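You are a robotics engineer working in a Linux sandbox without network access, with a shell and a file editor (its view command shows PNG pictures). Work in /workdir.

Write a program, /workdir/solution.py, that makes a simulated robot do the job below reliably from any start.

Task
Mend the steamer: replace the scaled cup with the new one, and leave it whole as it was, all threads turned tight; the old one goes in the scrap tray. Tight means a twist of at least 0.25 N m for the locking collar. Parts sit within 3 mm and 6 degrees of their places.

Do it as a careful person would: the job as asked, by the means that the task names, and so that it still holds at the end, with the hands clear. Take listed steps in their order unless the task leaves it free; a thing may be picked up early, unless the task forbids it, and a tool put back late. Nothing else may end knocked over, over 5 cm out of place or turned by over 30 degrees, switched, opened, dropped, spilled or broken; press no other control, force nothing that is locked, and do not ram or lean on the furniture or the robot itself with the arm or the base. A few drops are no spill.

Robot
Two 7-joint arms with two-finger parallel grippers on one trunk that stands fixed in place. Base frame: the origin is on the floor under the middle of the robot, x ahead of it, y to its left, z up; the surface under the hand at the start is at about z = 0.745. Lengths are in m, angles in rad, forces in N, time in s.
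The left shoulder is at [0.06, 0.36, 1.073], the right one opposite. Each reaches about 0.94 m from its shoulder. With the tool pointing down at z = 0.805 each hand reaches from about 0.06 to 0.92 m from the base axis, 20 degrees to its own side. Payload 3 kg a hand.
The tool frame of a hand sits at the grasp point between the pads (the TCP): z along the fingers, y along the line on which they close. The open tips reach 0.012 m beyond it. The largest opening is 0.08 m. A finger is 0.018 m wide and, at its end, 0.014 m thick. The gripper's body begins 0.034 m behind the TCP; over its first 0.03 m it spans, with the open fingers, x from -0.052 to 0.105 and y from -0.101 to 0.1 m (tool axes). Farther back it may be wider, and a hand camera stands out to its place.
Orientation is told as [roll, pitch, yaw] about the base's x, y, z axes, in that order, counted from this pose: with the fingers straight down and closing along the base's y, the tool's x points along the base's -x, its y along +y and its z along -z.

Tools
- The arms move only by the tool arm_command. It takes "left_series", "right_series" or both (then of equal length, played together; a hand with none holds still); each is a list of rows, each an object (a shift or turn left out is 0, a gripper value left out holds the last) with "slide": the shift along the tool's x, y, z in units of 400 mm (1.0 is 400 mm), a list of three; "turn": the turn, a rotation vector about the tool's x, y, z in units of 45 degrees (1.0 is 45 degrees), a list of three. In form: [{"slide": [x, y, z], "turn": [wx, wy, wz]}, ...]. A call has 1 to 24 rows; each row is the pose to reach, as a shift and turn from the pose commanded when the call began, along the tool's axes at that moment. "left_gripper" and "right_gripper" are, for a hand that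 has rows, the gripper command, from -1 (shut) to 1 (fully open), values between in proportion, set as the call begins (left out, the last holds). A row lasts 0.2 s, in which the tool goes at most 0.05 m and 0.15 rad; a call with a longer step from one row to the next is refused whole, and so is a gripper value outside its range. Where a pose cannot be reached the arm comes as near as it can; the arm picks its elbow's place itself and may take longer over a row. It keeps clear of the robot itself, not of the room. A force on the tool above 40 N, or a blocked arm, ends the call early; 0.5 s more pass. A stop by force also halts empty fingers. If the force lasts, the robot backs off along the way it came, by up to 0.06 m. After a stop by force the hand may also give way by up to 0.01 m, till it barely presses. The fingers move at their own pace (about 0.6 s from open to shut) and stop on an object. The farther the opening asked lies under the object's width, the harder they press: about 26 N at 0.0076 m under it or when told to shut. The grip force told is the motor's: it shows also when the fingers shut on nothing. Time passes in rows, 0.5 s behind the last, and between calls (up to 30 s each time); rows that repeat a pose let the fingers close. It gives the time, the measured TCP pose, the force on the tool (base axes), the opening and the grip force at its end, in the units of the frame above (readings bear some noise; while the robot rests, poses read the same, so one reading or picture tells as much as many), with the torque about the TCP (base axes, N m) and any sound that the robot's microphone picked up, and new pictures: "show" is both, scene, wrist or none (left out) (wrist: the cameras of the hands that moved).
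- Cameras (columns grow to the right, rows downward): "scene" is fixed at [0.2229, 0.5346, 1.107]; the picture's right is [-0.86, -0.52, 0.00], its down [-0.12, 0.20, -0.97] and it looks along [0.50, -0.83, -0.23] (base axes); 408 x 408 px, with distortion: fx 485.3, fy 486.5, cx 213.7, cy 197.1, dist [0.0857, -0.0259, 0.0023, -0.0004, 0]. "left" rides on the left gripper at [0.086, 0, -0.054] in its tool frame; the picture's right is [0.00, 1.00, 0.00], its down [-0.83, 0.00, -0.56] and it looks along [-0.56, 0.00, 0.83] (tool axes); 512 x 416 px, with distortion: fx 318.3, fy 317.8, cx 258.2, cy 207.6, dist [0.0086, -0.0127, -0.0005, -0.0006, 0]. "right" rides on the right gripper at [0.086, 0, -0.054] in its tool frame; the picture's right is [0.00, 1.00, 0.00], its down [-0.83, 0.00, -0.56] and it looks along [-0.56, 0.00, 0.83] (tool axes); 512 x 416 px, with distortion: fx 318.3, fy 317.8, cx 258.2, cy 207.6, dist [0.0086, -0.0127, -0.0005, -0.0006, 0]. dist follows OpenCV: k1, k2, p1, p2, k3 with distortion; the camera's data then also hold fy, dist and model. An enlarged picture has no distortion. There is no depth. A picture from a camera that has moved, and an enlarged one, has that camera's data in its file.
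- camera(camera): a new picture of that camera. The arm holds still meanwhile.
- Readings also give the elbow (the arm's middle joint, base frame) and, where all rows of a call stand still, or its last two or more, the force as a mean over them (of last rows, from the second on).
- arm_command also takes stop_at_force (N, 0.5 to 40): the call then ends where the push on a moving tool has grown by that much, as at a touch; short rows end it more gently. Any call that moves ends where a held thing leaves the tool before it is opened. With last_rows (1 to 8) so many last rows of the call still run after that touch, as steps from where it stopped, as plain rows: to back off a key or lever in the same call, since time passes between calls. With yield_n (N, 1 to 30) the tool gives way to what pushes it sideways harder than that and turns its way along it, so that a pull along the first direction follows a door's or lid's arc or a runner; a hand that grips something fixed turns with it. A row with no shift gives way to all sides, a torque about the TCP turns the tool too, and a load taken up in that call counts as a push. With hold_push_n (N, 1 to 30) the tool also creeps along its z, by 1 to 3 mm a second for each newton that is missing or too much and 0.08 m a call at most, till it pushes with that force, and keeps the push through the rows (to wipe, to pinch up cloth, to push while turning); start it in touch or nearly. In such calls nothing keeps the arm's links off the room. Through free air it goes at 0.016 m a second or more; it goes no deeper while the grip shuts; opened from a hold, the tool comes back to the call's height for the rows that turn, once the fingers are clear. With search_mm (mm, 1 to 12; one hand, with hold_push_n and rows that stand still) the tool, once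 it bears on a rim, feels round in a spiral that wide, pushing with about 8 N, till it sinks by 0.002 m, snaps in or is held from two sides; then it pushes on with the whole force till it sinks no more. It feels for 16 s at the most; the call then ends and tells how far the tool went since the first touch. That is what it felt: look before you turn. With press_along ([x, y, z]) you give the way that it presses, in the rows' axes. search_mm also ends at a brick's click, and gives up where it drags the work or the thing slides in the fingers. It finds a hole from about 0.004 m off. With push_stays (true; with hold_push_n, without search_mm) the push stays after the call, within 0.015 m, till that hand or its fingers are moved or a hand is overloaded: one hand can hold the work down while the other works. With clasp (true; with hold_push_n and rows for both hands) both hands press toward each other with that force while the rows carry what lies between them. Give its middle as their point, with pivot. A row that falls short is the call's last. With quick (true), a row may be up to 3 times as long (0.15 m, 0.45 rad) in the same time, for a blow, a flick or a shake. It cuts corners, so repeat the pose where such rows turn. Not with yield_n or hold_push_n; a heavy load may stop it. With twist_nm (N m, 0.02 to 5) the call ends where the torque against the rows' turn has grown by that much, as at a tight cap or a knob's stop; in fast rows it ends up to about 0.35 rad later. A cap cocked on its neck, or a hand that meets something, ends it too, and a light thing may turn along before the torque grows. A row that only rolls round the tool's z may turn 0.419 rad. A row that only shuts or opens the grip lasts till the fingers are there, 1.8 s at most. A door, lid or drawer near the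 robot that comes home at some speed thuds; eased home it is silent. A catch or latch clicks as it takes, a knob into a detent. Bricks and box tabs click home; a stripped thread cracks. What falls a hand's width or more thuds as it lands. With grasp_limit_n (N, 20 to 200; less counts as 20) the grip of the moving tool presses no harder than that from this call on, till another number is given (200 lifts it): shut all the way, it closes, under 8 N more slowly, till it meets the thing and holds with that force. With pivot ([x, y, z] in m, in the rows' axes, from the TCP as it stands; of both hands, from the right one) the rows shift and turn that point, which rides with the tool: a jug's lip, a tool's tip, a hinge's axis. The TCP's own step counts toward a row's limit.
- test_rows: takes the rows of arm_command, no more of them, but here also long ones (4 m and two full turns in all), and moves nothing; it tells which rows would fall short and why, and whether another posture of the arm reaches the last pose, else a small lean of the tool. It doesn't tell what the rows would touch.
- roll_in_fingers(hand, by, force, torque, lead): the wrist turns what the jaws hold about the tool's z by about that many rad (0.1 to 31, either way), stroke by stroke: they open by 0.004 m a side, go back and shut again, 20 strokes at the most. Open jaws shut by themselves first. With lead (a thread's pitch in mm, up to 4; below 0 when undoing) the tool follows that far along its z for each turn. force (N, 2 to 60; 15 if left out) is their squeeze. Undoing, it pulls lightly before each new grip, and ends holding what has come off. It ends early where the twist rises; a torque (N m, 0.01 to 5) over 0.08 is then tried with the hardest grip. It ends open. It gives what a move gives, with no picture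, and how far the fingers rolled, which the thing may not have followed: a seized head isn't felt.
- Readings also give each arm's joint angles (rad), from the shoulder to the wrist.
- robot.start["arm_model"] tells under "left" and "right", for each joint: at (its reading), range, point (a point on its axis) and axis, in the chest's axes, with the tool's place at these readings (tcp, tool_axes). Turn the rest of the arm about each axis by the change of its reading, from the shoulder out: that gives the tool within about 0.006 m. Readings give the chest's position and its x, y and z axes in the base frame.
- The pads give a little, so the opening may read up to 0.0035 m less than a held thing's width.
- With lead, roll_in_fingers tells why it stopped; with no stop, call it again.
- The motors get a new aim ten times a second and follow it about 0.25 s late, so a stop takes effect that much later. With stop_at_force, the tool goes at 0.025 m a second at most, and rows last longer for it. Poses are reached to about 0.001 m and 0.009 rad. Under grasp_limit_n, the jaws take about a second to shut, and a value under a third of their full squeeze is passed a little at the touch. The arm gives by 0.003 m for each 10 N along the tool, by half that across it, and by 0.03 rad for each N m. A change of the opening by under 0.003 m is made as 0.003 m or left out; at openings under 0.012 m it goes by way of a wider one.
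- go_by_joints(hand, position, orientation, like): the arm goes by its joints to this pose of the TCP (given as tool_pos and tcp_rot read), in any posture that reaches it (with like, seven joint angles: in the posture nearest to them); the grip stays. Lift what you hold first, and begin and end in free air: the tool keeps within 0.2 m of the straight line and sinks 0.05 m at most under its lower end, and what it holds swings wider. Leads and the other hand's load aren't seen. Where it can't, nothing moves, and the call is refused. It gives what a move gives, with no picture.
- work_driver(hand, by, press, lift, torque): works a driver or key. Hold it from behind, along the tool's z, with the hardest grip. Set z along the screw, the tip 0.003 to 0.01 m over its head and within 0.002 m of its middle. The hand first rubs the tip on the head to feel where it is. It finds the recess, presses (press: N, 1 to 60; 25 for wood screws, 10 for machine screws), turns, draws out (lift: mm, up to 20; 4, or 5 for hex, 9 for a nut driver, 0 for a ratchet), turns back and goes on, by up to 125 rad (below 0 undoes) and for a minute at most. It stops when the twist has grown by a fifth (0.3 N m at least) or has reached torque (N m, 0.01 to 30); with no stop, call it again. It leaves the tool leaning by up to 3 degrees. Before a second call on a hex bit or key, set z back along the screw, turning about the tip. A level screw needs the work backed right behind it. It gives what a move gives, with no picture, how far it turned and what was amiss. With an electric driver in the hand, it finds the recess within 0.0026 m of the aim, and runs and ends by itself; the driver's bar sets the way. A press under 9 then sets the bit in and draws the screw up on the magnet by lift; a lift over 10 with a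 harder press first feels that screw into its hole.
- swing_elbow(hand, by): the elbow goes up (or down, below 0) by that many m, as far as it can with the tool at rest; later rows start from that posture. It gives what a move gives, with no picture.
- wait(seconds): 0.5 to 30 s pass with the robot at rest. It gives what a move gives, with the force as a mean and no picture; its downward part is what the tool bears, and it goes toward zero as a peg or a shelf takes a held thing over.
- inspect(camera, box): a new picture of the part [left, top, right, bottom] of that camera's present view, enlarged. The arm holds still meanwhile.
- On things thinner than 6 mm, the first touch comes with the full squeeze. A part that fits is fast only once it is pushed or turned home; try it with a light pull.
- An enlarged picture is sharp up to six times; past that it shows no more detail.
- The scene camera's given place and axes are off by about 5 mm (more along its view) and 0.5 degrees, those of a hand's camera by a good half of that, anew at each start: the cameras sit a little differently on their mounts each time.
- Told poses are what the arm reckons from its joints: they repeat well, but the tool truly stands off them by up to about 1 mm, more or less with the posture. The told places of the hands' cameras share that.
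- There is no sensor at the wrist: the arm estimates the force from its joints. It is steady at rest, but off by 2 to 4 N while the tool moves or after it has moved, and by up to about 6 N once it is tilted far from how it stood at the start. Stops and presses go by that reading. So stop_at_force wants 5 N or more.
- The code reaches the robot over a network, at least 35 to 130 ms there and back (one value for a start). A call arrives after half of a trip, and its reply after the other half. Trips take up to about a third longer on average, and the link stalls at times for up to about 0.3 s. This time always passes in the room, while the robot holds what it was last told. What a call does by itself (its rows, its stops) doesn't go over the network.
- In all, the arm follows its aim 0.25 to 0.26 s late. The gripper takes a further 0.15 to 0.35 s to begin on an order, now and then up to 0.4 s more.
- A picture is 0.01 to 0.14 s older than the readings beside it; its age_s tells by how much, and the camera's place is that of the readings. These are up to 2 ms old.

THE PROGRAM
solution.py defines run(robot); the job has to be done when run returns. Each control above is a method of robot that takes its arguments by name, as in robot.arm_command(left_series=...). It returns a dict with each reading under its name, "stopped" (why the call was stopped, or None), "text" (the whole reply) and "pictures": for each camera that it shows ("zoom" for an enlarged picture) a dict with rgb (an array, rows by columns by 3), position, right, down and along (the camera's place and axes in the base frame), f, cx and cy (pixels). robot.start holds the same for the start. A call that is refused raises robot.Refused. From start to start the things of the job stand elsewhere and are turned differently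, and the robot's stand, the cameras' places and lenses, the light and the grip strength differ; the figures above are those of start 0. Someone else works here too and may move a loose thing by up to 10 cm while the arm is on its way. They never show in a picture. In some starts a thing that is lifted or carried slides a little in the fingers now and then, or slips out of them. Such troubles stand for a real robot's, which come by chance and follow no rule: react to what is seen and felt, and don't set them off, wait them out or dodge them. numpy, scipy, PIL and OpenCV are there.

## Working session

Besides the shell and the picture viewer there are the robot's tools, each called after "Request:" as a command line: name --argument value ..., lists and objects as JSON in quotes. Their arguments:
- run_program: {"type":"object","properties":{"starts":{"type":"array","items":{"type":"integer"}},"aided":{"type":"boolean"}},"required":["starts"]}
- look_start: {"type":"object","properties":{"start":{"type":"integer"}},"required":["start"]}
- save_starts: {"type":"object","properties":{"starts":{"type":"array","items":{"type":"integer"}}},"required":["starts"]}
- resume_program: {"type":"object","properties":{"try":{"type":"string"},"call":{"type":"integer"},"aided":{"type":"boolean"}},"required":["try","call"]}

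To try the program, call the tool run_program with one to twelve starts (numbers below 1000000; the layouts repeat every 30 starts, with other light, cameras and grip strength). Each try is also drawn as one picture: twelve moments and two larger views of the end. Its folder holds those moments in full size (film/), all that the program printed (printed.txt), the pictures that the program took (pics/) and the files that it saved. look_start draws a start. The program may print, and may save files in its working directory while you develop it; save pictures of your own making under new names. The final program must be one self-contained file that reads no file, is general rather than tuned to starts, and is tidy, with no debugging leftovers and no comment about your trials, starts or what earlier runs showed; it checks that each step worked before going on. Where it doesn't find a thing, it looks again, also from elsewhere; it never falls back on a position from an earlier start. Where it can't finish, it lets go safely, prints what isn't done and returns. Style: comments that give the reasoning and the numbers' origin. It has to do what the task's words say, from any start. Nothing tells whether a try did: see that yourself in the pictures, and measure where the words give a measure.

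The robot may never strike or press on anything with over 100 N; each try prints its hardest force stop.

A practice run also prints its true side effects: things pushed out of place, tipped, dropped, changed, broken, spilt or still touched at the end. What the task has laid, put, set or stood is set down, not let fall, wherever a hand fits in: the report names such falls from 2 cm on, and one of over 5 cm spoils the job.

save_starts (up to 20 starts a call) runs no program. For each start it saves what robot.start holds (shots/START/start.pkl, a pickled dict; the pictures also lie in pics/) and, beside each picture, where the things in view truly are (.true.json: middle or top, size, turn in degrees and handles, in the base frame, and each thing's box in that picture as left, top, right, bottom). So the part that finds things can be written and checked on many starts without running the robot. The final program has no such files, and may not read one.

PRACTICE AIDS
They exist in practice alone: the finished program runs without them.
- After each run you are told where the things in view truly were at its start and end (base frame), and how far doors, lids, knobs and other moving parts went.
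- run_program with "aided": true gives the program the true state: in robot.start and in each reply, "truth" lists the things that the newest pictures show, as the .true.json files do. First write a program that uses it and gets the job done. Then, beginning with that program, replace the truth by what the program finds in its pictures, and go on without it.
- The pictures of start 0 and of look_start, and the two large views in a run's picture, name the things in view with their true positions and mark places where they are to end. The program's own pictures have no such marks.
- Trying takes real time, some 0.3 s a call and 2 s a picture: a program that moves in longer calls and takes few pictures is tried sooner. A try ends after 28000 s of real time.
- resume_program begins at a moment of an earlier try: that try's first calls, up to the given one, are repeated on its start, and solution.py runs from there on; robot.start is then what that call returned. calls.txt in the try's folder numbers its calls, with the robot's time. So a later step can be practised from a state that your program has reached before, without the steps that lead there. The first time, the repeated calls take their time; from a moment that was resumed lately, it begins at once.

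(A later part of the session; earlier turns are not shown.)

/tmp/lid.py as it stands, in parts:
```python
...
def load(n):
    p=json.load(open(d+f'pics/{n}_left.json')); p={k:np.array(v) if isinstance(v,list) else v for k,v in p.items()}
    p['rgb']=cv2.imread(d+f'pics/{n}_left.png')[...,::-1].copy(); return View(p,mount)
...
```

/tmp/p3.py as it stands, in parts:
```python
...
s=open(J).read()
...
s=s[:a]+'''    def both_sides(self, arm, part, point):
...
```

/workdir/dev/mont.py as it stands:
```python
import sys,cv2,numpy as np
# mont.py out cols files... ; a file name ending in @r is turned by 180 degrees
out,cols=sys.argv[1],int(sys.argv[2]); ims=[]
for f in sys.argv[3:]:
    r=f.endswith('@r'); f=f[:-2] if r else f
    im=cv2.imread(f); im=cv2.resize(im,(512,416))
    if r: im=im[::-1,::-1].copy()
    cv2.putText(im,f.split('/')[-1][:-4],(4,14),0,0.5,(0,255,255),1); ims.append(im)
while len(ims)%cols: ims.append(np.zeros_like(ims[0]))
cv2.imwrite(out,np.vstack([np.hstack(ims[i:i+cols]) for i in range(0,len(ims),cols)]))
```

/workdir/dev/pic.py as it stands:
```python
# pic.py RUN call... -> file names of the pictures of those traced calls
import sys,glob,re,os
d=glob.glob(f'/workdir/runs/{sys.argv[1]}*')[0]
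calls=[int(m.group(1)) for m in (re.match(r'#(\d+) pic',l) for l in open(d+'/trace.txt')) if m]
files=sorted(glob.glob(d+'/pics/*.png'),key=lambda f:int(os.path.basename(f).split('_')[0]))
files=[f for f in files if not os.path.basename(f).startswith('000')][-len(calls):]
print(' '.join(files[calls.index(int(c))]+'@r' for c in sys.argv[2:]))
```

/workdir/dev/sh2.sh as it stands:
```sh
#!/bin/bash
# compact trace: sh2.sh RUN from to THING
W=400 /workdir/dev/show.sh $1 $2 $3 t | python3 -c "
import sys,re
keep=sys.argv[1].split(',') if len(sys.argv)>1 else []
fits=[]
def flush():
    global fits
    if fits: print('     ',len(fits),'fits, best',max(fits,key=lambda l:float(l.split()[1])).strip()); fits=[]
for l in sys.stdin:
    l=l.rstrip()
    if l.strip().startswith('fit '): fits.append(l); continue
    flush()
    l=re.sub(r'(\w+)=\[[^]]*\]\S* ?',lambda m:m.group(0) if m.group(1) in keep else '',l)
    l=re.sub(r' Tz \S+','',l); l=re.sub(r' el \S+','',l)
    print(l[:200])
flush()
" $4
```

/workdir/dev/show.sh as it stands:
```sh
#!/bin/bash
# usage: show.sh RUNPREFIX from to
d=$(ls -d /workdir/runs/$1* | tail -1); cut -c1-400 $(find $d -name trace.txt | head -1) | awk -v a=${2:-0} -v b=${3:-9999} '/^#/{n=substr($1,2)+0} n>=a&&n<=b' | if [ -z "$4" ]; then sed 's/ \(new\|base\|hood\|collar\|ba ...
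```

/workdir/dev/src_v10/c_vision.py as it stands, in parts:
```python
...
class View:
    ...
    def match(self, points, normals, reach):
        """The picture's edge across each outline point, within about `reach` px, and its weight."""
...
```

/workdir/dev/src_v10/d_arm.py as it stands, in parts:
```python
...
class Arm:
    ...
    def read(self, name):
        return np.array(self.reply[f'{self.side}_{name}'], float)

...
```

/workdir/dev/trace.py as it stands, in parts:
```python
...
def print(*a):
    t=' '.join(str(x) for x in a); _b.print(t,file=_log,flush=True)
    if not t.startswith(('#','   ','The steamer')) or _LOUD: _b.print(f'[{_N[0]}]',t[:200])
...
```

View /workdir/dev/m.png

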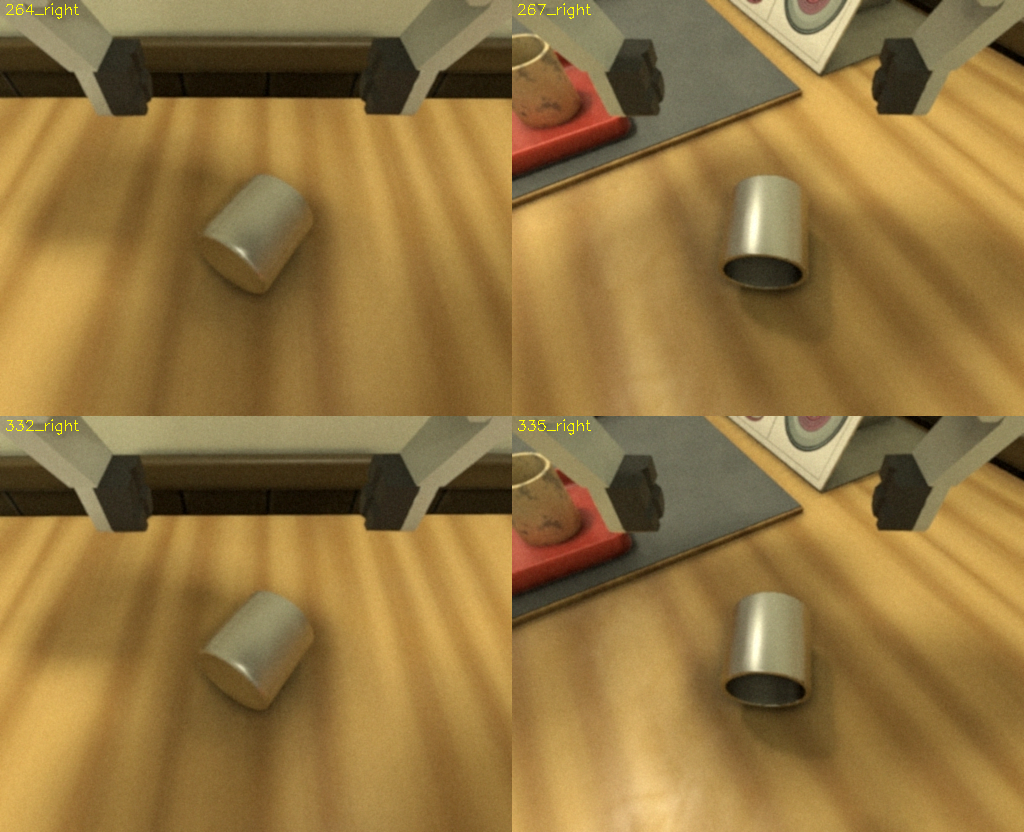

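```bash
cd /workdir; cat src/c_vision.py
```

```text
# ------------------------------------------------------------------------------------- seeing

# A body is a list of (shape, height of its foot) on one axis. Blockers are (shape, pose).

def height_of(body):
    return max(height + shape.height for shape, height in body)


class View:
    """A picture with its camera's geometry; `mount` is the camera's shift and turn on its mount."""

    def __init__(self, picture, mount, gap=4):
        self.picture = picture
        self.gap = gap  # px between the points of an outline
        self.remount(mount)
        smooth = cv2.GaussianBlur(picture['rgb'].astype(np.float32) / 255, (0, 0), 0.9)
        self.lab = cv2.cvtColor(smooth, cv2.COLOR_RGB2Lab)
        self.dx = cv2.Sobel(self.lab, cv2.CV_32F, 1, 0, scale=1 / 8)
        self.dy = cv2.Sobel(self.lab, cv2.CV_32F, 0, 1, scale=1 / 8)
        # The edges' direction as a doubled angle. Any slope well over the sensor's noise (1.5
        # Lab units a pixel) counts in full, so light and contrast hardly matter.
        slope = self.dx + 1j * self.dy
        self.grain = (slope ** 2).sum(axis=2) / ((abs(slope) ** 2).sum(axis=2) + 1.5 ** 2)

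    def remount(self, mount):
        told = np.array([self.picture[key] for key in ('right', 'down', 'along')])
        self.mount = mount
        self.eye = self.picture['position'] + mount[:3] @ told
        self.axes = turn(mount[3:]) @ told

    def shrunk(self, factor):
        """The same at a smaller size, where edges are wider and a fit converges from farther off."""
        p = self.picture
        rgb = cv2.resize(p['rgb'], None, fx=1 / factor, fy=1 / factor, interpolation=cv2.INTER_AREA)
        return View(dict(p, rgb=rgb, f=p['f'] / factor, fy=p['fy'] / factor, cx=(p['cx'] + 0.5) / factor - 0.5,
                         cy=(p['cy'] + 0.5) / factor - 0.5), self.mount, self.gap / factor)

    def project(self, points):
        p = self.picture
        k1, k2, p1, p2, _ = p['dist']
        local = (points - self.eye) @ self.axes.T
        depth = np.maximum(local[..., 2], 1e-3)
        x, y = local[..., 0] / depth, local[..., 1] / depth
        r2 = np.minimum(x * x + y * y, 2.0)  # far outside the picture the lens model folds back
        gain = 1 + k1 * r2 + k2 * r2 * r2 + 2 * (p1 * y + p2 * x)
        return np.stack([p['cx'] + p['f'] * (x * gain + p2 * r2), p['cy'] + p['fy'] * (y * gain + p1 * r2)], axis=-1)

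    def inside(self, pixels, margin=4):
        return ((pixels >= margin) & (pixels < np.array(self.grain.shape[::-1]) - 1 - margin)).all(axis=-1)

    @staticmethod
    def sample(image, pixels):
        return cv2.remap(image, pixels.astype(np.float32), None, cv2.INTER_CUBIC)

    def outline(self, body, pose, blockers=(), thin=1):
        """A body's visible edge points, in its own frame, and their normals in the picture."""
        eye = pose.to_local(self.eye)
        spacing = thin * self.gap * np.linalg.norm(eye) / self.picture['f']
        edges = [shape.edges(eye - height * UP, spacing) for shape, height in body]
        points = np.vstack([edge[0] + height * UP for edge, (_, height) in zip(edges, body)])
        directions = np.vstack([edge[1] for edge in edges])
        world = pose.to_world(points)
        pixels = self.project(world)
        seen = self.inside(pixels)
        for shape, where in [(shape, pose.raised(height)) for shape, height in body] + list(blockers):
            seen[seen] = ~shape.hides(where.to_local(world[seen]), where.to_local(self.eye))
        tangents = self.project(pose.to_world(points + 1e-4 * directions)) - pixels
        return points[seen], unit(tangents[seen, ::-1] * [1, -1] + 1e-12)

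    def agreement(self, points, normals, weights=None):
        """How well the picture's edges run along an outline: 0 by chance, 1 at best."""
        (rows, cols), pixels = self.grain.shape, self.project(points)
        u, v = np.round(np.moveaxis(pixels, -1, 0)).astype(int)
        grain = self.grain[np.clip(v, 0, rows - 1), np.clip(u, 0, cols - 1)] * self.inside(pixels, 0)
        along = (grain * (normals[..., 0] - 1j * normals[..., 1]) ** 2).real
        return along.mean(axis=-1) if weights is None else along @ weights

    def match(self, points, normals, reach):
        """The picture's edge across each outline point, within about `reach` px, and its weight."""
        pixels, offsets = self.project(points), np.arange(-2 * reach, 2 * reach + 0.1, 0.25)
        lines = pixels[:, None] + offsets[:, None] * normals[:, None]
        strength = np.linalg.norm(self.sample(self.dx, lines) * normals[:, 0, None, None]
                                  + self.sample(self.dy, lines) * normals[:, 1, None, None], axis=2)
        left, mid, right, offsets = strength[:, :-2], strength[:, 1:-1], strength[:, 2:], offsets[1:-1]
        merit = mid * (mid >= left) * (mid > right) * np.exp(-0.5 * (offsets / reach) ** 2)
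        best = np.arange(len(pixels)), merit.argmax(axis=1)
        left, mid, right = left[best], mid[best], right[best]
        peak = offsets[best[1]] + 0.125 * np.clip((right - left) / np.maximum(2 * mid - left - right, 1e-6), -1, 1)
        return pixels + peak[:, None] * normals, (merit[best] > 0) * mid ** 2 / (mid ** 2 + 3.0 ** 2)


FIXED = 1e-6  # the spread of a number that a fit is not to change
STANDING = np.array([0.005, 0.005, 0.001, FIXED, FIXED, FIXED])
LYING = np.array([0.005, 0.005, 0.001, FIXED, FIXED, 0.1])
FREE = np.array([0.005, 0.005, 0.005, 0.05, 0.05, 0.05])
FEW = 25      # fewer outline points than this prove nothing
CHANCE = 0.3  # the agreement that the best of many wrong fits reaches
LIKELY = 0.4  # enough to bear out what is expected anyway
SURE = 0.5    # right ones, from close by, reach 0.6 and more
BEYOND_DOUBT = 0.66  # for a free pose: the steamer's own rings can pass for a part's rim with 0.62


def solve(residuals, weights, start, sigma, scale):
    """Robust least squares for a few small corrections; `sigma` tells how large each may be."""
    x = start.copy()
    for _ in range(3):
        now = residuals(x)
        slopes = np.stack([(residuals(x + 1e-3 * step) - now) / 1e-3 for step in np.diag(sigma)], axis=1)
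        trust = weights / (1 + (now / scale) ** 2)
        normal = slopes.T @ (slopes * trust[:, None]) + np.eye(len(x))
        x = x - sigma * np.linalg.solve(normal, slopes.T @ (trust * now) + x / sigma)
    return x


def misfit(view, points, normals, targets):
    """How far outline points lie off their edges, in px."""
    return ((view.project(points) - targets) * normals).sum(axis=1)


def fit(views, body, pose, sigma, blockers=()):
    """Settle a nearly right pose on the edges in some pictures. Gives (worst agreement, pose)."""
    step = np.zeros(6)
    for reach in (2.5, 1.5, 1.0):
        now = pose.moved(step)
        outlines = [(view, *view.outline(body, now, blockers)) for view in views]
        if min(len(points) for _, points, _ in outlines) < FEW:
            return 0.0, pose
        targets, weights = zip(*(view.match(now.to_world(points), normals, reach) for view, points, normals in outlines))

        def residuals(x):
            return np.concatenate([misfit(view, pose.moved(x).to_world(points), normals, target)
                                   for (view, points, normals), target in zip(outlines, targets)])

        step = solve(residuals, np.concatenate(weights), step, sigma, 0.4 * reach)
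    pose = pose.moved(step)
    return min(view.agreement(pose.to_world(points), normals) for view, points, normals in outlines), pose


def slide(view, body, pose, span, blockers=()):
    """The best place for a body within `span` of a pose, at the same height. Gives (agreement, pose)."""
    points, normals = view.outline(body, pose, blockers, thin=2)
    if len(points) < FEW:
        return 0.0, pose
    # An edge is some 4 px wide in `grain`, so steps of 1.5 px cannot jump over it.
    count = int(span * view.picture['f'] / np.linalg.norm(pose.foot - view.eye) / 1.5) + 1
    steps = np.linspace(-span, span, 2 * count + 1)
    shifts = lattice(steps, steps, [0.0])
    # Each sixth of the way round counts alike, or one long edge, such as the board's, would pass for the whole.
    around = view.project(pose.to_world(points)) - view.project(pose.to_world(height_of(body) / 2 * UP))
    sixth = (np.arctan2(*around.T) * 3 / np.pi + 3).astype(int) % 6
    weights = 1 / (6 * np.maximum(np.bincount(sixth), 2)[sixth])
    scores = view.agreement(pose.to_world(points) + shifts[:, None], normals, weights)
    return scores.max(), Pose(pose.foot + shifts[scores.argmax()], pose.frame)


def scan(view, body, around, span, blockers=()):
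    """Places within `span` of a pose where a body may be, the likeliest first."""
    # The outline changes with the place, so it is drawn anew for each tile of 40 mm.
    steps = 0.04 * np.arange(-round(span / 0.04), round(span / 0.04) + 1)
    tiles = [Pose(around.foot + shift, around.frame) for shift in lattice(steps, steps, [0.0])]
    found = [slide(view, body, tile, 0.02, blockers) for tile in tiles if view.inside(view.project(tile.foot))]
    return sorted(found, key=lambda hit: -hit[0])


def vacant(shape, pose, things):
    """Whether a shape can be there, beside the things that rest on the table."""
    return all(apart(shape.middle(pose), other.middle(where)) > 0.65 * (shape.radius + other.radius)
               for other, where in things if other.middle(where)[2] < BOARD + 0.05)


def likeliest(view, body, starts, blockers):
    """The best sure fit from several starts on the table, each up to 20 mm off, or None.

    Best is the one that explains the most edge beyond chance: by agreement alone a cup would
    do as well upside down, which only leaves out the edge of its mouth.
    """
    half = view.shrunk(2)  # shows a faint edge better, such as the scaled cup's on the wood
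    hits = [fit([half], body, slide(half, body, start, 0.02, blockers)[1], LYING, blockers) for start in starts]
    hits = [fit([view], body, pose, LYING, blockers) for score, pose in hits
            if score > SURE and vacant(body[0][0], pose, blockers)]
    evidence = [(score - CHANCE) * len(view.outline(body, pose, blockers)[0]) for score, pose in hits]
    return hits[np.argmax(evidence)][1] if hits and max(evidence) > FEW else None


def attitudes(shape, spot, tilts, count=24):
    """The poses in which a shape may rest on a spot; a fit takes up what lies between them."""
    return [shape.resting(spot, heading, tilt) for tilt in tilts
            for heading in (np.arange(count) * 2 * np.pi / count if 0 < tilt < np.pi else [0.0])]


def find_askew(views, shape, spot, tilts, blockers, others=()):
    """The best free pose within 20 mm of a spot, from about those tilts or from `others`. Gives (agreement, pose)."""
    body, coarse = [(shape, 0.0)], [view.shrunk(3) for view in views]
    starts = [slide(coarse[0], body, start, 0.02, blockers)[1] for start in attitudes(shape, spot, tilts, 12)]
    hits = [fit(coarse, body, start, FREE, blockers) for start in starts + list(others)]
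    for keep, sized in (16, coarse), (12, [view.shrunk(2) for view in views]), (8, views), (3, views):
        hits = [fit(sized, body, pose, FREE, blockers) for _, pose in sorted(hits, key=lambda hit: -hit[0])[:keep]]
    score, pose = max(hits, key=lambda hit: hit[0])
    return score, Pose(pose.foot, tipped(np.arctan2(*pose.axis[1::-1]), pose.tilt))


def calibrate(views, body, poses, mount):
    """A camera's error on its mount, from views of one body that stood still.

    `poses` are the places that each view alone gives. They differ because the error turns
    with the hand, and only the true mount makes them agree. Gives (worst agreement, mount, pose).
    """
    start = Pose(np.mean([pose.foot for pose in poses], axis=0) * [1, 1, 0] + BOARD * UP)
    sigma = np.array([0.004] * 3 + [0.007] * 3 + [0.01, 0.01, 0.0007])  # from the task's figures
    x = np.r_[mount, np.zeros(3)]
    for view in views:
        view.remount(mount)
    for reach in (2.0, 2.0, 1.5, 1.0):
        outlines = [view.outline(body, pose) for view, pose in zip(views, poses)]
        matches = [view.match(pose.to_world(points), normals, reach)
                   for view, pose, (points, normals) in zip(views, poses, outlines)]

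        def residuals(x):
            errors = []
            for view, (points, normals), (targets, _) in zip(views, outlines, matches):
                view.remount(x[:6])
                errors.append(misfit(view, start.to_world(points) + x[6:], normals, targets))
            return np.concatenate(errors)

        weights = np.concatenate([weight for _, weight in matches])
        for scale in (10.0, 2.0, 0.4 * reach):
            x = solve(residuals, weights, x, sigma, scale)
        residuals(x)
        poses = [Pose(start.foot + x[6:])] * len(views)
    worst = min(view.agreement(poses[0].to_world(points), normals) for view, (points, normals) in zip(views, outlines))
    return worst, x[:6], poses[0]


def find_held(view, body, pose, tool):
    """The pose of a held part that was at `pose` and may have slid. Gives (agreement, pose).

    The pads fix it across the fingers, so it can only have moved in their plane: it is sought
    there in a picture a third the size, whose edges are wide enough for steps of 1.5 mm.
    """
    coarse = view.shrunk(3)
    points, normals = coarse.outline(body, pose, thin=1.5)
    if len(points) < FEW:
        return 0.0, pose
    steps = np.arange(-8, 9) * 0.0015
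    shifts = lattice(steps, [0.0], steps) @ tool.frame.T
    best = -1.0, pose
    for angle in np.arange(-14, 15) * 0.025:
        swing = turn(angle * tool.frame[:, 1])
        swung = Pose(tool.foot + swing @ (pose.foot - tool.foot), swing @ pose.frame)
        scores = coarse.agreement(swung.to_world(points) + shifts[:, None], normals)
        if scores.max() > best[0]:
            best = scores.max(), Pose(swung.foot + shifts[scores.argmax()], swung.frame)
    starts = pose, fit([coarse], body, best[1], FREE)[1]
    return max((fit([view], body, start, FREE) for start in starts), key=lambda hit: hit[0])


def lid_on(view, basket):
    """Whether the basket's rim is covered: bare, it is green, with a Lab a of about -30."""
    angles = np.arange(24) * np.pi / 12
    rim = basket.to_world(np.c_[0.022 * np.cos(angles), 0.022 * np.sin(angles), np.full(24, 0.03)])
    return np.mean(view.sample(view.lab, view.project(rim[None]))[0, :, 1] < -15) < 0.25


CELL = 0.0025
MAP_X, MAP_Y = np.arange(0.25, 1.05, CELL), np.arange(-0.75, 0.75, CELL)


def colour_map(view, height):
    """Strength and hue (degrees) of the Lab colour over the table, as it lies at that height."""
    pixels = view.project(lattice(MAP_X, MAP_Y, [height])).reshape(len(MAP_X), len(MAP_Y), 2)
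    _, a, b = np.moveaxis(view.sample(view.lab, pixels), 2, 0)
    return np.hypot(a, b), np.degrees(np.arctan2(b, a))


def find_tray(view):
    """The middle of the floor of the red tray (110 x 130 mm), or None if it is not all seen."""
    # The tray's hue is about 40 degrees; the wood's is over 65, and the pink collar is too small.
    strength, hue = colour_map(view, TRAY_RIM)
    red = ((strength > 22) & (hue > 25) & (hue < 56)).astype(np.uint8)
    red = cv2.morphologyEx(red, cv2.MORPH_OPEN, np.ones((2, 2), np.uint8))
    for contour in cv2.findContours(red, cv2.RETR_EXTERNAL, cv2.CHAIN_APPROX_SIMPLE)[0]:
        (col, line), size, _ = cv2.minAreaRect(contour)
        short, long = np.sort(size) * CELL
        if 0.098 < short < 0.14 and 0.118 < long < 0.16:
            return np.array([MAP_X[0] + line * CELL, MAP_Y[0] + col * CELL, TRAY_FLOOR])
    return None


def bare_spots(views):
    """Places with 55 mm of bare wood all round: the widest foot has a radius of 38 mm."""
    maps = [colour_map(view, TABLE) for view in views]
    wood = np.any([(strength > 20) & (hue > 60) & (hue < 100) for strength, hue in maps], axis=0)
    room = cv2.distanceTransform(np.pad(wood, 1).astype(np.uint8), cv2.DIST_L2, 5)[1:-1, 1:-1] * CELL
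    return lattice(MAP_X[::4], MAP_Y[::4], [TABLE])[room[::4, ::4].ravel() > 0.055]
```

```bash
cd /workdir; dev/sh2.sh 072_start112 308 366 new | grep -E "pic|!|fits" | cut -c1-150; python3 dev/mont.py dev/m.png 3 $(python3 dev/pic.py 072_start112 310 313 317 320 347 349)
```

```text
#310 pic right look_at<close_look<see_part new=[0.668 -0.527 0.771]90y164 
      56 fits, best fit 0.73 [0.6591 -0.5542 0.7696]
#314 pic right look_at<close_look<second_look new=[0.668 -0.527 0.771]90y164 
      55 fits, best fit 0.58 [0.6752 -0.5004 0.7706]
#317 pic right look_at<both_sides<second_look new=[0.668 -0.527 0.771]90y164 
#320 pic right look_at<both_sides<second_look new=[0.668 -0.527 0.771]90y164 
      112 fits, best fit 0.51 [0.6749 -0.5005 0.7706]
! second new cup 0.51 1.57 0.33 2.72
! fallen new cup [ 0.668 -0.526  0.771] [  90. -106.]
#326 pic right approach<stand_up<find_upright new=[0.668 -0.527 0.771]90y164 
      1 fits, best fit 0.48 [0.6748 -0.4997 0.7715]
#333 pic right set_down<stand_up<find_upright new=[0.669 -0.530 0.797]90y-34 
#340 pic right look_at<close_look<see_part new=[0.669 -0.528 0.771]90y-34 
      58 fits, best fit 0.65 [0.6809 -0.5039 0.7704]
#343 pic right look_at<close_look<second_look new=[0.669 -0.528 0.771]90y-34 
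      58 fits, best fit 0.67 [0.6816 -0.5044 0.7701]
#346 pic right look_at<both_sides<second_look new=[0.669 -0.528 0.771]90y-34 
#349 pic right look_at<both_sides<second_look new=[0.669 -0.528 0.771]90y-34 
      112 fits, best fit 0.43 [0.6824 -0.5007 0.7933]
! second new cup 0.31 1.57 0.29 2.01
#352 pic right look_at<<genexpr><guesses new=[0.669 -0.528 0.771]90y-34 
#355 pic right look_at<close_look<see_part new=[0.669 -0.528 0.771]90y-34 
      58 fits, best fit 0.64 [0.6786 -0.5028 0.7709]
#358 pic right look_at<close_look<second_look new=[0.669 -0.528 0.771]90y-34 
      58 fits, best fit 0.65 [0.6797 -0.5033 0.7706]
#361 pic right look_at<both_sides<second_look new=[0.669 -0.528 0.771]90y-34 
#364 pic right look_at<both_sides<second_look new=[0.669 -0.528 0.771]90y-34 
      112 fits, best fit 0.59 [0.6826 -0.5057 0.7708]
! second new cup 0.59 1.57 0.22 2.69
! fallen new cup [ 0.668 -0.528  0.771] [  90. -123.]Traceback (most recent call last):
  File "/workdir/dev/pic.py", line 7, in <module>
    print(' '.join(files[calls.index(int(c))]+'@r' for c in sys.argv[2:]))
          ~~~~~~~~^^^^^^^^^^^^^^^^^^^^^^^^^^^^^^^^^^^^^^^^^^^^^^^^^^^^^^^
  File "/workdir/dev/pic.py", line 7, in <genexpr>
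    print(' '.join(files[calls.index(int(c))]+'@r' for c in sys.argv[2:]))
                         ~~~~~~~~~~~^^^^^^^^
ValueError: 313 is not in list
Traceback (most recent call last):
  File "/workdir/dev/mont.py", line 10, in <module>
    cv2.imwrite(out,np.vstack([np.hstack(ims[i:i+cols]) for i in range(0,len(ims),cols)]))
                    ~~~~~~~~~^^^^^^^^^^^^^^^^^^^^^^^^^^^^^^^^^^^^^^^^^^^^^^^^^^^^^^^^^^^^
ValueError: need at least one array to concatenate
```

View /workdir/dev/m.png

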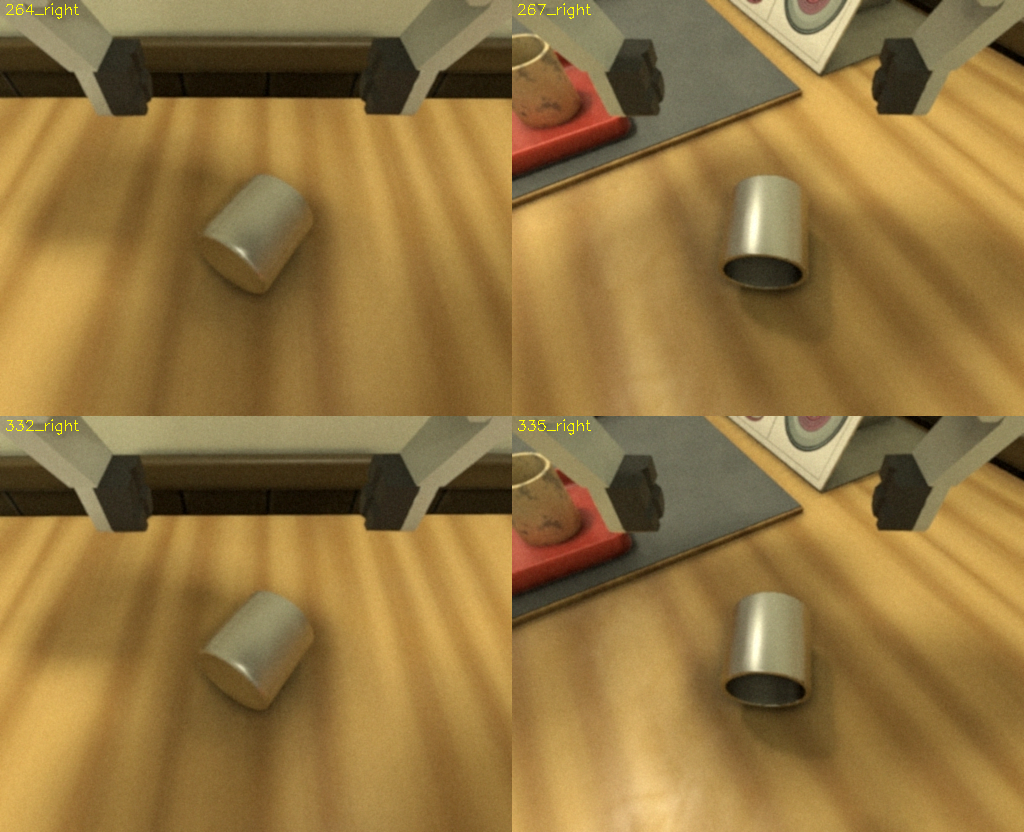

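```bash
cd /workdir; python3 dev/mont.py dev/m.png 3 $(python3 dev/pic.py 072_start112 310 314 317 320 346 349); cat dev/pic.py; ls dev
```

```text
# pic.py RUN call... -> file names of the pictures of those traced calls
import sys,glob,re,os
d=glob.glob(f'/workdir/runs/{sys.argv[1]}*')[0]
calls=[int(m.group(1)) for m in (re.match(r'#(\d+) pic',l) for l in open(d+'/trace.txt')) if m]
files=sorted(glob.glob(d+'/pics/*.png'),key=lambda f:int(os.path.basename(f).split('_')[0]))
files=[f for f in files if not os.path.basename(f).startswith('000')][-len(calls):]
print(' '.join(files[calls.index(int(c))]+'@r' for c in sys.argv[2:]))
_cfg.py
_res.py
_res15.py
ba.pkl
ba.py
build.sh
dr.sh
drop.py
drop2.py
dry.py
dry2.py
dry3.py
e1.py
e10.py
e11.py
e12.py
e13.py
e14.py
e15.py
e2.py
e3.py
e4.py
e5.py
e6.py
e7.py
e8.py
e9.py
ed.py
h1.py
h2.py
h3.py
h4.py
h5.py
h6.py
h7.py
hd.py
k1.py
k2.py
k3.py
k4.py
last.sh
left0.png
left1.png
lib0.py
m.png
m2.png
mk.sh
mk15.py
mont.py
opt.py
opt2.py
ortho.py
ov.py
pic.py
prof.py
resume.py
rf.py
right0.png
right1.png
scene0.png
scene1.png
sh2.sh
shapes.py
show.sh
side.py
src_v1
src_v10
src_v2
src_v3
src_v4
src_v5
src_v6
src_v7
src_v8
src_v9
summ.py
t1.py
t10.py
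t2.py
t3.py
t4.py
t5.py
t6.py
t7.py
t8.py
t9.py
trace.py
vis.py
x1.py
x2.py
x3.py
x4.py
x5.py
```

View /workdir/dev/m.png

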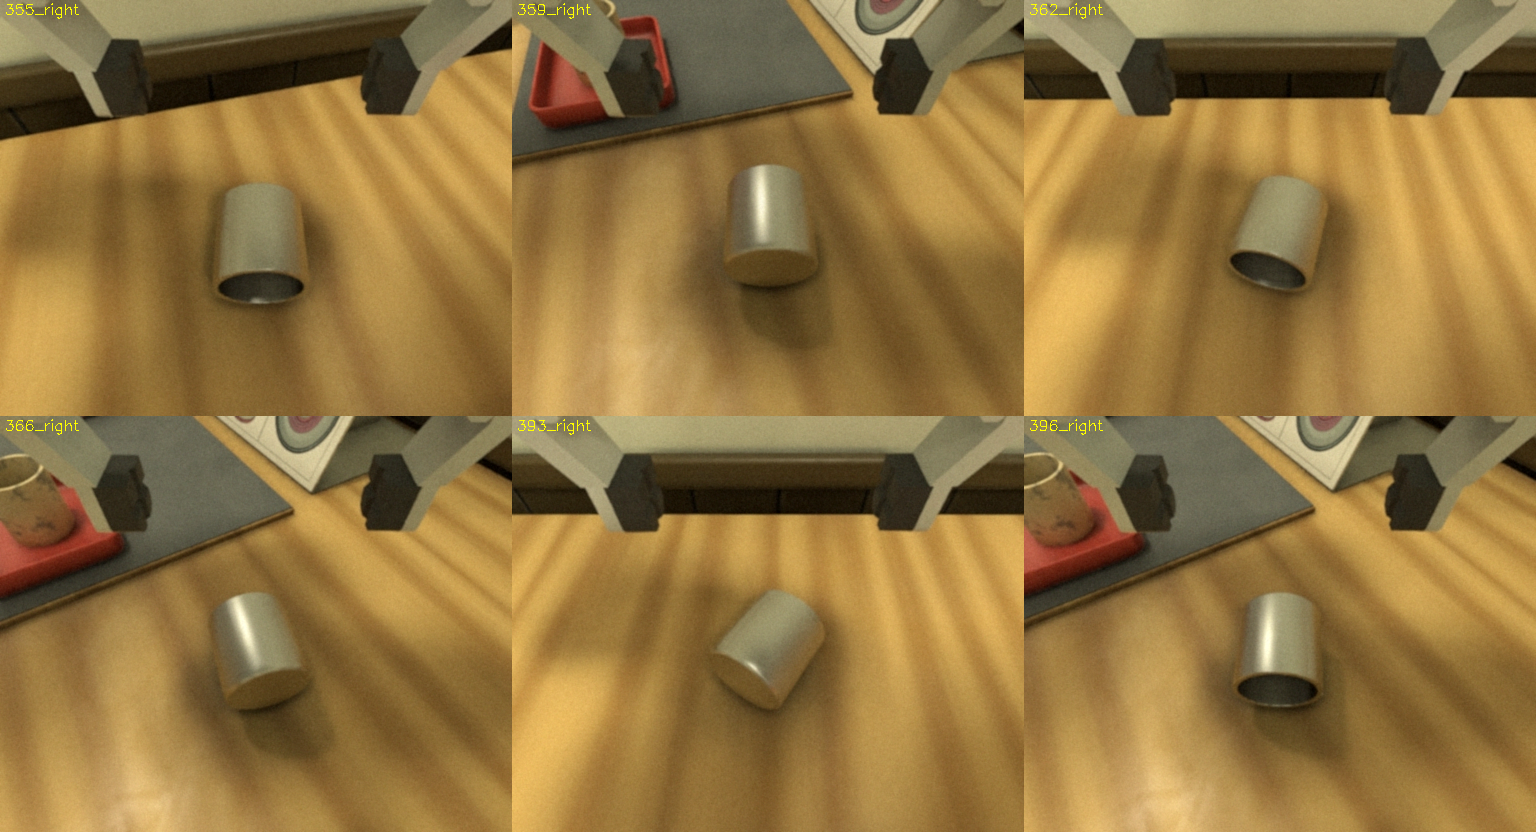

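```bash
cd /workdir; cat dev/lib0.py | head -40; cat dev/k4.py | head -40; nproc; grep -l "both_sides<second_look" runs/*/trace.txt | wc -l; grep -c "! second" runs/*/trace.txt | awk -F: '{s+=$2} END{print s}'; ls runs/072_start112/pics | head -4; cat runs/072_start112/pics/355_right.json
```

```text
import numpy as np, cv2, pickle, json
from scipy.spatial.transform import Rotation as Rot
R0=np.diag([-1.,1.,-1.])
def rpy2R(r): return Rot.from_euler('xyz',r).as_matrix()@R0
def R2rpy(R): return Rot.from_matrix(R@R0.T).as_euler('xyz')
def Rz(a): return Rot.from_rotvec([0,0,a]).as_matrix()
def Ry(a): return Rot.from_rotvec([0,a,0]).as_matrix()
def Rx(a): return Rot.from_rotvec([a,0,0]).as_matrix()
def fmt(v,n=4): return '['+' '.join(f'%.{n}f'%x for x in v)+']'
class B:
    def __init__(s,robot):
        s.r=robot; s.last=robot.start; s.n=0; s.cmd={h:s.pose(h) for h in('left','right')}; s.verbose=True
    def pose(s,h): return np.array(s.last[h+'_tool_pos']), rpy2R(s.last[h+'_tcp_rot'])
    def sync(s,h): s.cmd[h]=s.pose(h)
    def call(s,name,**k):
        o=getattr(s.r,name)(**k); s.n+=1
        if 'left_tool_pos' in o: s.last=o
        return o
    def st(s,h,tag=''):
        o=s.last
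        L=[l for l in o['text'].split('\n') if not l.startswith(('left_','right_','chest','t:','truth','pictures')) and 'joints allow' not in l and 'stops so far' not in l]
        e=s.pose(h)[0]-s.cmd[h][0]; ew=Rot.from_matrix(s.pose(h)[1]@s.cmd[h][1].T).as_rotvec()
        print(f'#{s.n}',tag,'t',o['t'],h[0],fmt(o[h+'_tool_pos']),fmt(o[h+'_tcp_rot'],3),'e',fmt(e*1e3,1),fmt(ew*1e3,0),'F',fmt(o[h+'_force'],1),'T',fmt(o[h+'_torque'],2),'w',o[h+'_grip_width'],o[h+'_gripper_force'],' | '.join(L)[:400])
    def rows(s,h,p,R,step=0.04,astep=0.13,hold=0):
        p0,Ra=s.cmd[h]
        d=Ra.T@(np.array(p)-p0); w=Rot.from_matrix(Ra.T@R).as_rotvec()
        n=max(1,int(np.ceil(max(np.linalg.norm(d)/step,np.linalg.norm(w)/astep))))
        rr=[{'slide':(d*(i+1)/n/0.4).tolist(),'turn':(w*(i+1)/n/(np.pi/4)).tolist()} for i in range(n)]
        return rr+[rr[-1]]*hold
    def send(s,h,rr,tag='',grip=None,**k):
        a={h+'_series':rr}
        if grip is not None: a[h+'_gripper']=float(np.clip(grip/0.04-1,-1,1))
        o=s.call('arm_command',**a,**k)
        p0,Ra=s.cmd[h]; r=rr[-1]
        s.cmd[h]=(p0+Ra@np.array(r.get('slide',[0,0,0]))*0.4, Ra@Rot.from_rotvec(np.array(r.get('turn',[0,0,0]))*np.pi/4).as_matrix())
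        if s.verbose: s.st(h,tag)
        if o['stopped']:
            # on the row's line, as far along as the tool got
            d=s.cmd[h][0]-p0; w=Rot.from_matrix(Ra.T@s.cmd[h][1]).as_rotvec(); pm,Rm=s.pose(h)
            if np.linalg.norm(w)>0.05: f=Rot.from_matrix(Ra.T@Rm).as_rotvec()@w/(w@w)
# bare basket model variants on all pairs of both_sides views with the basket in them
exec(open('/workdir/dev/k1.py').read().split("if __name__")[0])
V={'old':BARE_BASKET,
 'a':Shape((0,0,NONE),(20,0,SOFT),(22,2,SHARP),(22,16,SOFT),(26.2,16.4,SHARP),(26.1,28,SHARP),(0,28,NONE)),
 'b':Shape((0,0,NONE),(20,0,SOFT),(22,2,SOFT),(22,16,SOFT),(26.2,16.4,SHARP),(26.1,28,SHARP),(0,28,NONE)),
 'c':Shape((0,0,NONE),(20.5,0,SOFT),(21.8,1.5,SHARP),(21.8,16,SOFT),(26.2,16.2,SHARP),(26.1,28,SHARP),(0,28,NONE))}
seen=set()
def find_askew2(views, shape, spot, tilts, blockers, others=()):
    body, coarse = [(shape, 0.0)], [view.shrunk(3) for view in views]
    starts = [slide(coarse[0], body, start, 0.02, blockers)[1] for start in attitudes(shape, spot, tilts, 12)]
    hits = [(0, start) for start in starts + list(others)]
    for keep, sized in (99, coarse), (99, coarse), (24, coarse), (12, [view.shrunk(2) for view in views]), (8, views), (3, views):
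        hits = [fit(sized, body, pose, FREE, blockers) for _, pose in sorted(hits, key=lambda hit: -hit[0])[:keep]]
    score, pose = max(hits, key=lambda hit: hit[0])
    return score, Pose(pose.foot, tipped(np.arctan2(*pose.axis[1::-1]), pose.tilt))
V.pop('c')
for d in sorted(glob.glob('/workdir/runs/0[5-6]*')):
    if not os.path.exists(d+'/trace.txt') or not os.path.exists(d+'/states.pkl'): continue
    L=open(d+'/trace.txt').read().split('\n')
    P=[(int(l.split()[0][1:]),re.search(r'basket=\[([^]]*)\](\d*)y',l)) for l in L if ' pic ' in l and 'both_sides' in l]
    for (a,m),(b,m2) in zip(P,P[1:]):
        if m and m2 and b-a<=3 and m[0]==m2[0] and m[0] not in seen:
            try: vs=views(os.path.basename(d),[a,b])
            except Exception as e: continue
            c=vec(m[1])
            if max(np.linalg.norm(v.project(c)-[256,208]) for v in vs)>110: continue
            seen.add(m[0]); out=[]
            for f,(k,sh) in [(f,kv) for f in (find_askew,find_askew2) for kv in V.items()]:
                s,p=f(vs,sh,np.r_[c[:2],BOARD-.004],(.2,.45,1.2,1.95,2.35,2.8),[]); out.append('%s %.2f %3.0f %.0fmm'%(k,s,np.degrees(p.tilt),1e3*np.linalg.norm(sh.middle(p)-c)))
            print(os.path.basename(d),a,m[2],' | '.join(out),flush=True)
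2
30
311
000_left.json
000_left.png
000_right.json
000_right.png
{"position": [0.6932, -0.4476, 0.934], "right": [0.962, -0.2729, -0.0011], "down": [-0.2257, -0.7974, 0.5596], "along": [-0.1536, -0.5382, -0.8288], "f": 318.3, "cx": 258.2, "cy": 207.6, "fy": 317.8, "dist": [0.0086, -0.0127, -0.0005, -0.0006, 0], "model": "radial", "age_s": 0.026}
```

```bash
cd /workdir; cat dev/k1.py | sed -n 1,25p; cat > dev/ds.py <<'E'
# data set: the two-view looks at fallen parts, with the truth
import sys,glob,re,os,json,pickle,numpy as np,cv2
out=[];seen=set()
key={'scaled cup':'sca','new cup':'new','herb basket':'basket','locking collar':'collar','face hood':'hood','vent lid':'lid'}
for d in sorted(glob.glob('/workdir/runs/0[3-9]*')):
    if not os.path.exists(d+'/trace.txt') or not os.path.exists(d+'/states.pkl'): continue
    L=open(d+'/trace.txt').read().split('\n')
    calls=[int(m.group(1)) for m in (re.match(r'#(\d+) pic',l) for l in L) if m]
    files=[f for f in sorted(glob.glob(d+'/pics/*.png'),key=lambda f:int(os.path.basename(f).split('_')[0])) if not os.path.basename(f).startswith('000')][-len(calls):]
    S=pickle.load(open(d+'/states.pkl','rb')); last=[]; close=None
    for l in L:
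        m=re.match(r'#(\d+) pic (\w+) (\S+)',l)
        if m:
            if 'both_sides<second_look' in m[3]: last.append((int(m[1]),m[2],l))
            if 'close_look<see_part' in m[3]: close=int(m[1]); last=[]
        m=re.match(r'! second (\w+ \w+) (\S+) (\S+) (\S+) (\S+)',l)
        if m and len(last)==2:
            t=re.search(key[m[1]]+r'=\[([^]]*)\]([\d.]*)y(-?\d+)',last[0][2]+last[1][2])
            st=[s for s in S.values() if s[0]<=last[0][0]]
            if not st: continue
            st=st[-1][2]; later=[s[2] for s in S.values()][-1]
            i=0 if last[0][1]=='left' else 1
            mount=(st if st['arms'][i][1] else later)['arms'][i][0]
            out.append(dict(run=os.path.basename(d),call=last[0][0],name=m[1],was=m.groups()[1:],truth=t and (np.array(t[1].split(),float),float(t[2] or 0),float(t[3])),state=st,mount=mount,
              files=[files[calls.index(c)] for c in (close,last[0][0],last[1][0])]))
            last=[]
pickle.dump(out,open('/workdir/dev/ds.pkl','wb')); print(len(out))
import collections; print(collections.Counter(o['name'] for o in out))
E
python3 dev/ds.py
```

```text
exec(open('/workdir/dev/hd.py').read())
import time
def views(run,ns,mounts=None):
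    d=glob.glob('/workdir/runs/'+run+'*')[0]; L=open(d+'/trace.txt').read().split('\n')
    calls=[int(m.group(1)) for m in (re.match(r'#(\d+) pic',l) for l in L) if m]
    files=sorted(glob.glob(d+'/pics/*.png'),key=lambda f:int(os.path.basename(f).split('_')[0])); files=[f for f in files if not os.path.basename(f).startswith('000')][-len(calls):]
    st=pickle.load(open(d+'/states.pkl','rb')); mounts=st[max(st)][2]['arms']
    return [View(pic(files[calls.index(n)]),mounts['right' in files[calls.index(n)]][0]) for n in ns]
if __name__=='__main__':
  vs=views('059_start160',[165,167]); co=[v.shrunk(3) for v in vs]; spot=np.array([.523,.028,BOARD-0.004])
  for name,sh,tilts in (('lid',BASKET,(0,.2,.45)),('bare',BARE_BASKET,(0,.2,.45,1.1,1.29,1.95,2.8,np.pi))):
    body=[(sh,0.)]; R=[]; t=time.time()
    for tl in tilts:
        for h in (np.arange(12)*np.pi/6 if 0<tl<3 else [0]):
            p=slide(co[0],body,sh.resting(spot,h,tl),.02)[1]; s,p=fit(vs,body,fit(co,body,p,FREE)[1],FREE)
            R.append((s,sum(len(v.outline(body,p)[0]) for v in vs),np.degrees(p.tilt),sh.middle(p)))
    print(name,time.time()-t)
    for r in sorted(R,key=lambda r:-r[0])[:14:2]: print('  %.2f %d %.0f'%r[:3],r[3].round(3))
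295
Counter({'vent lid': 99, 'herb basket': 75, 'scaled cup': 43, 'face hood': 32, 'locking collar': 24, 'new cup': 22})
```

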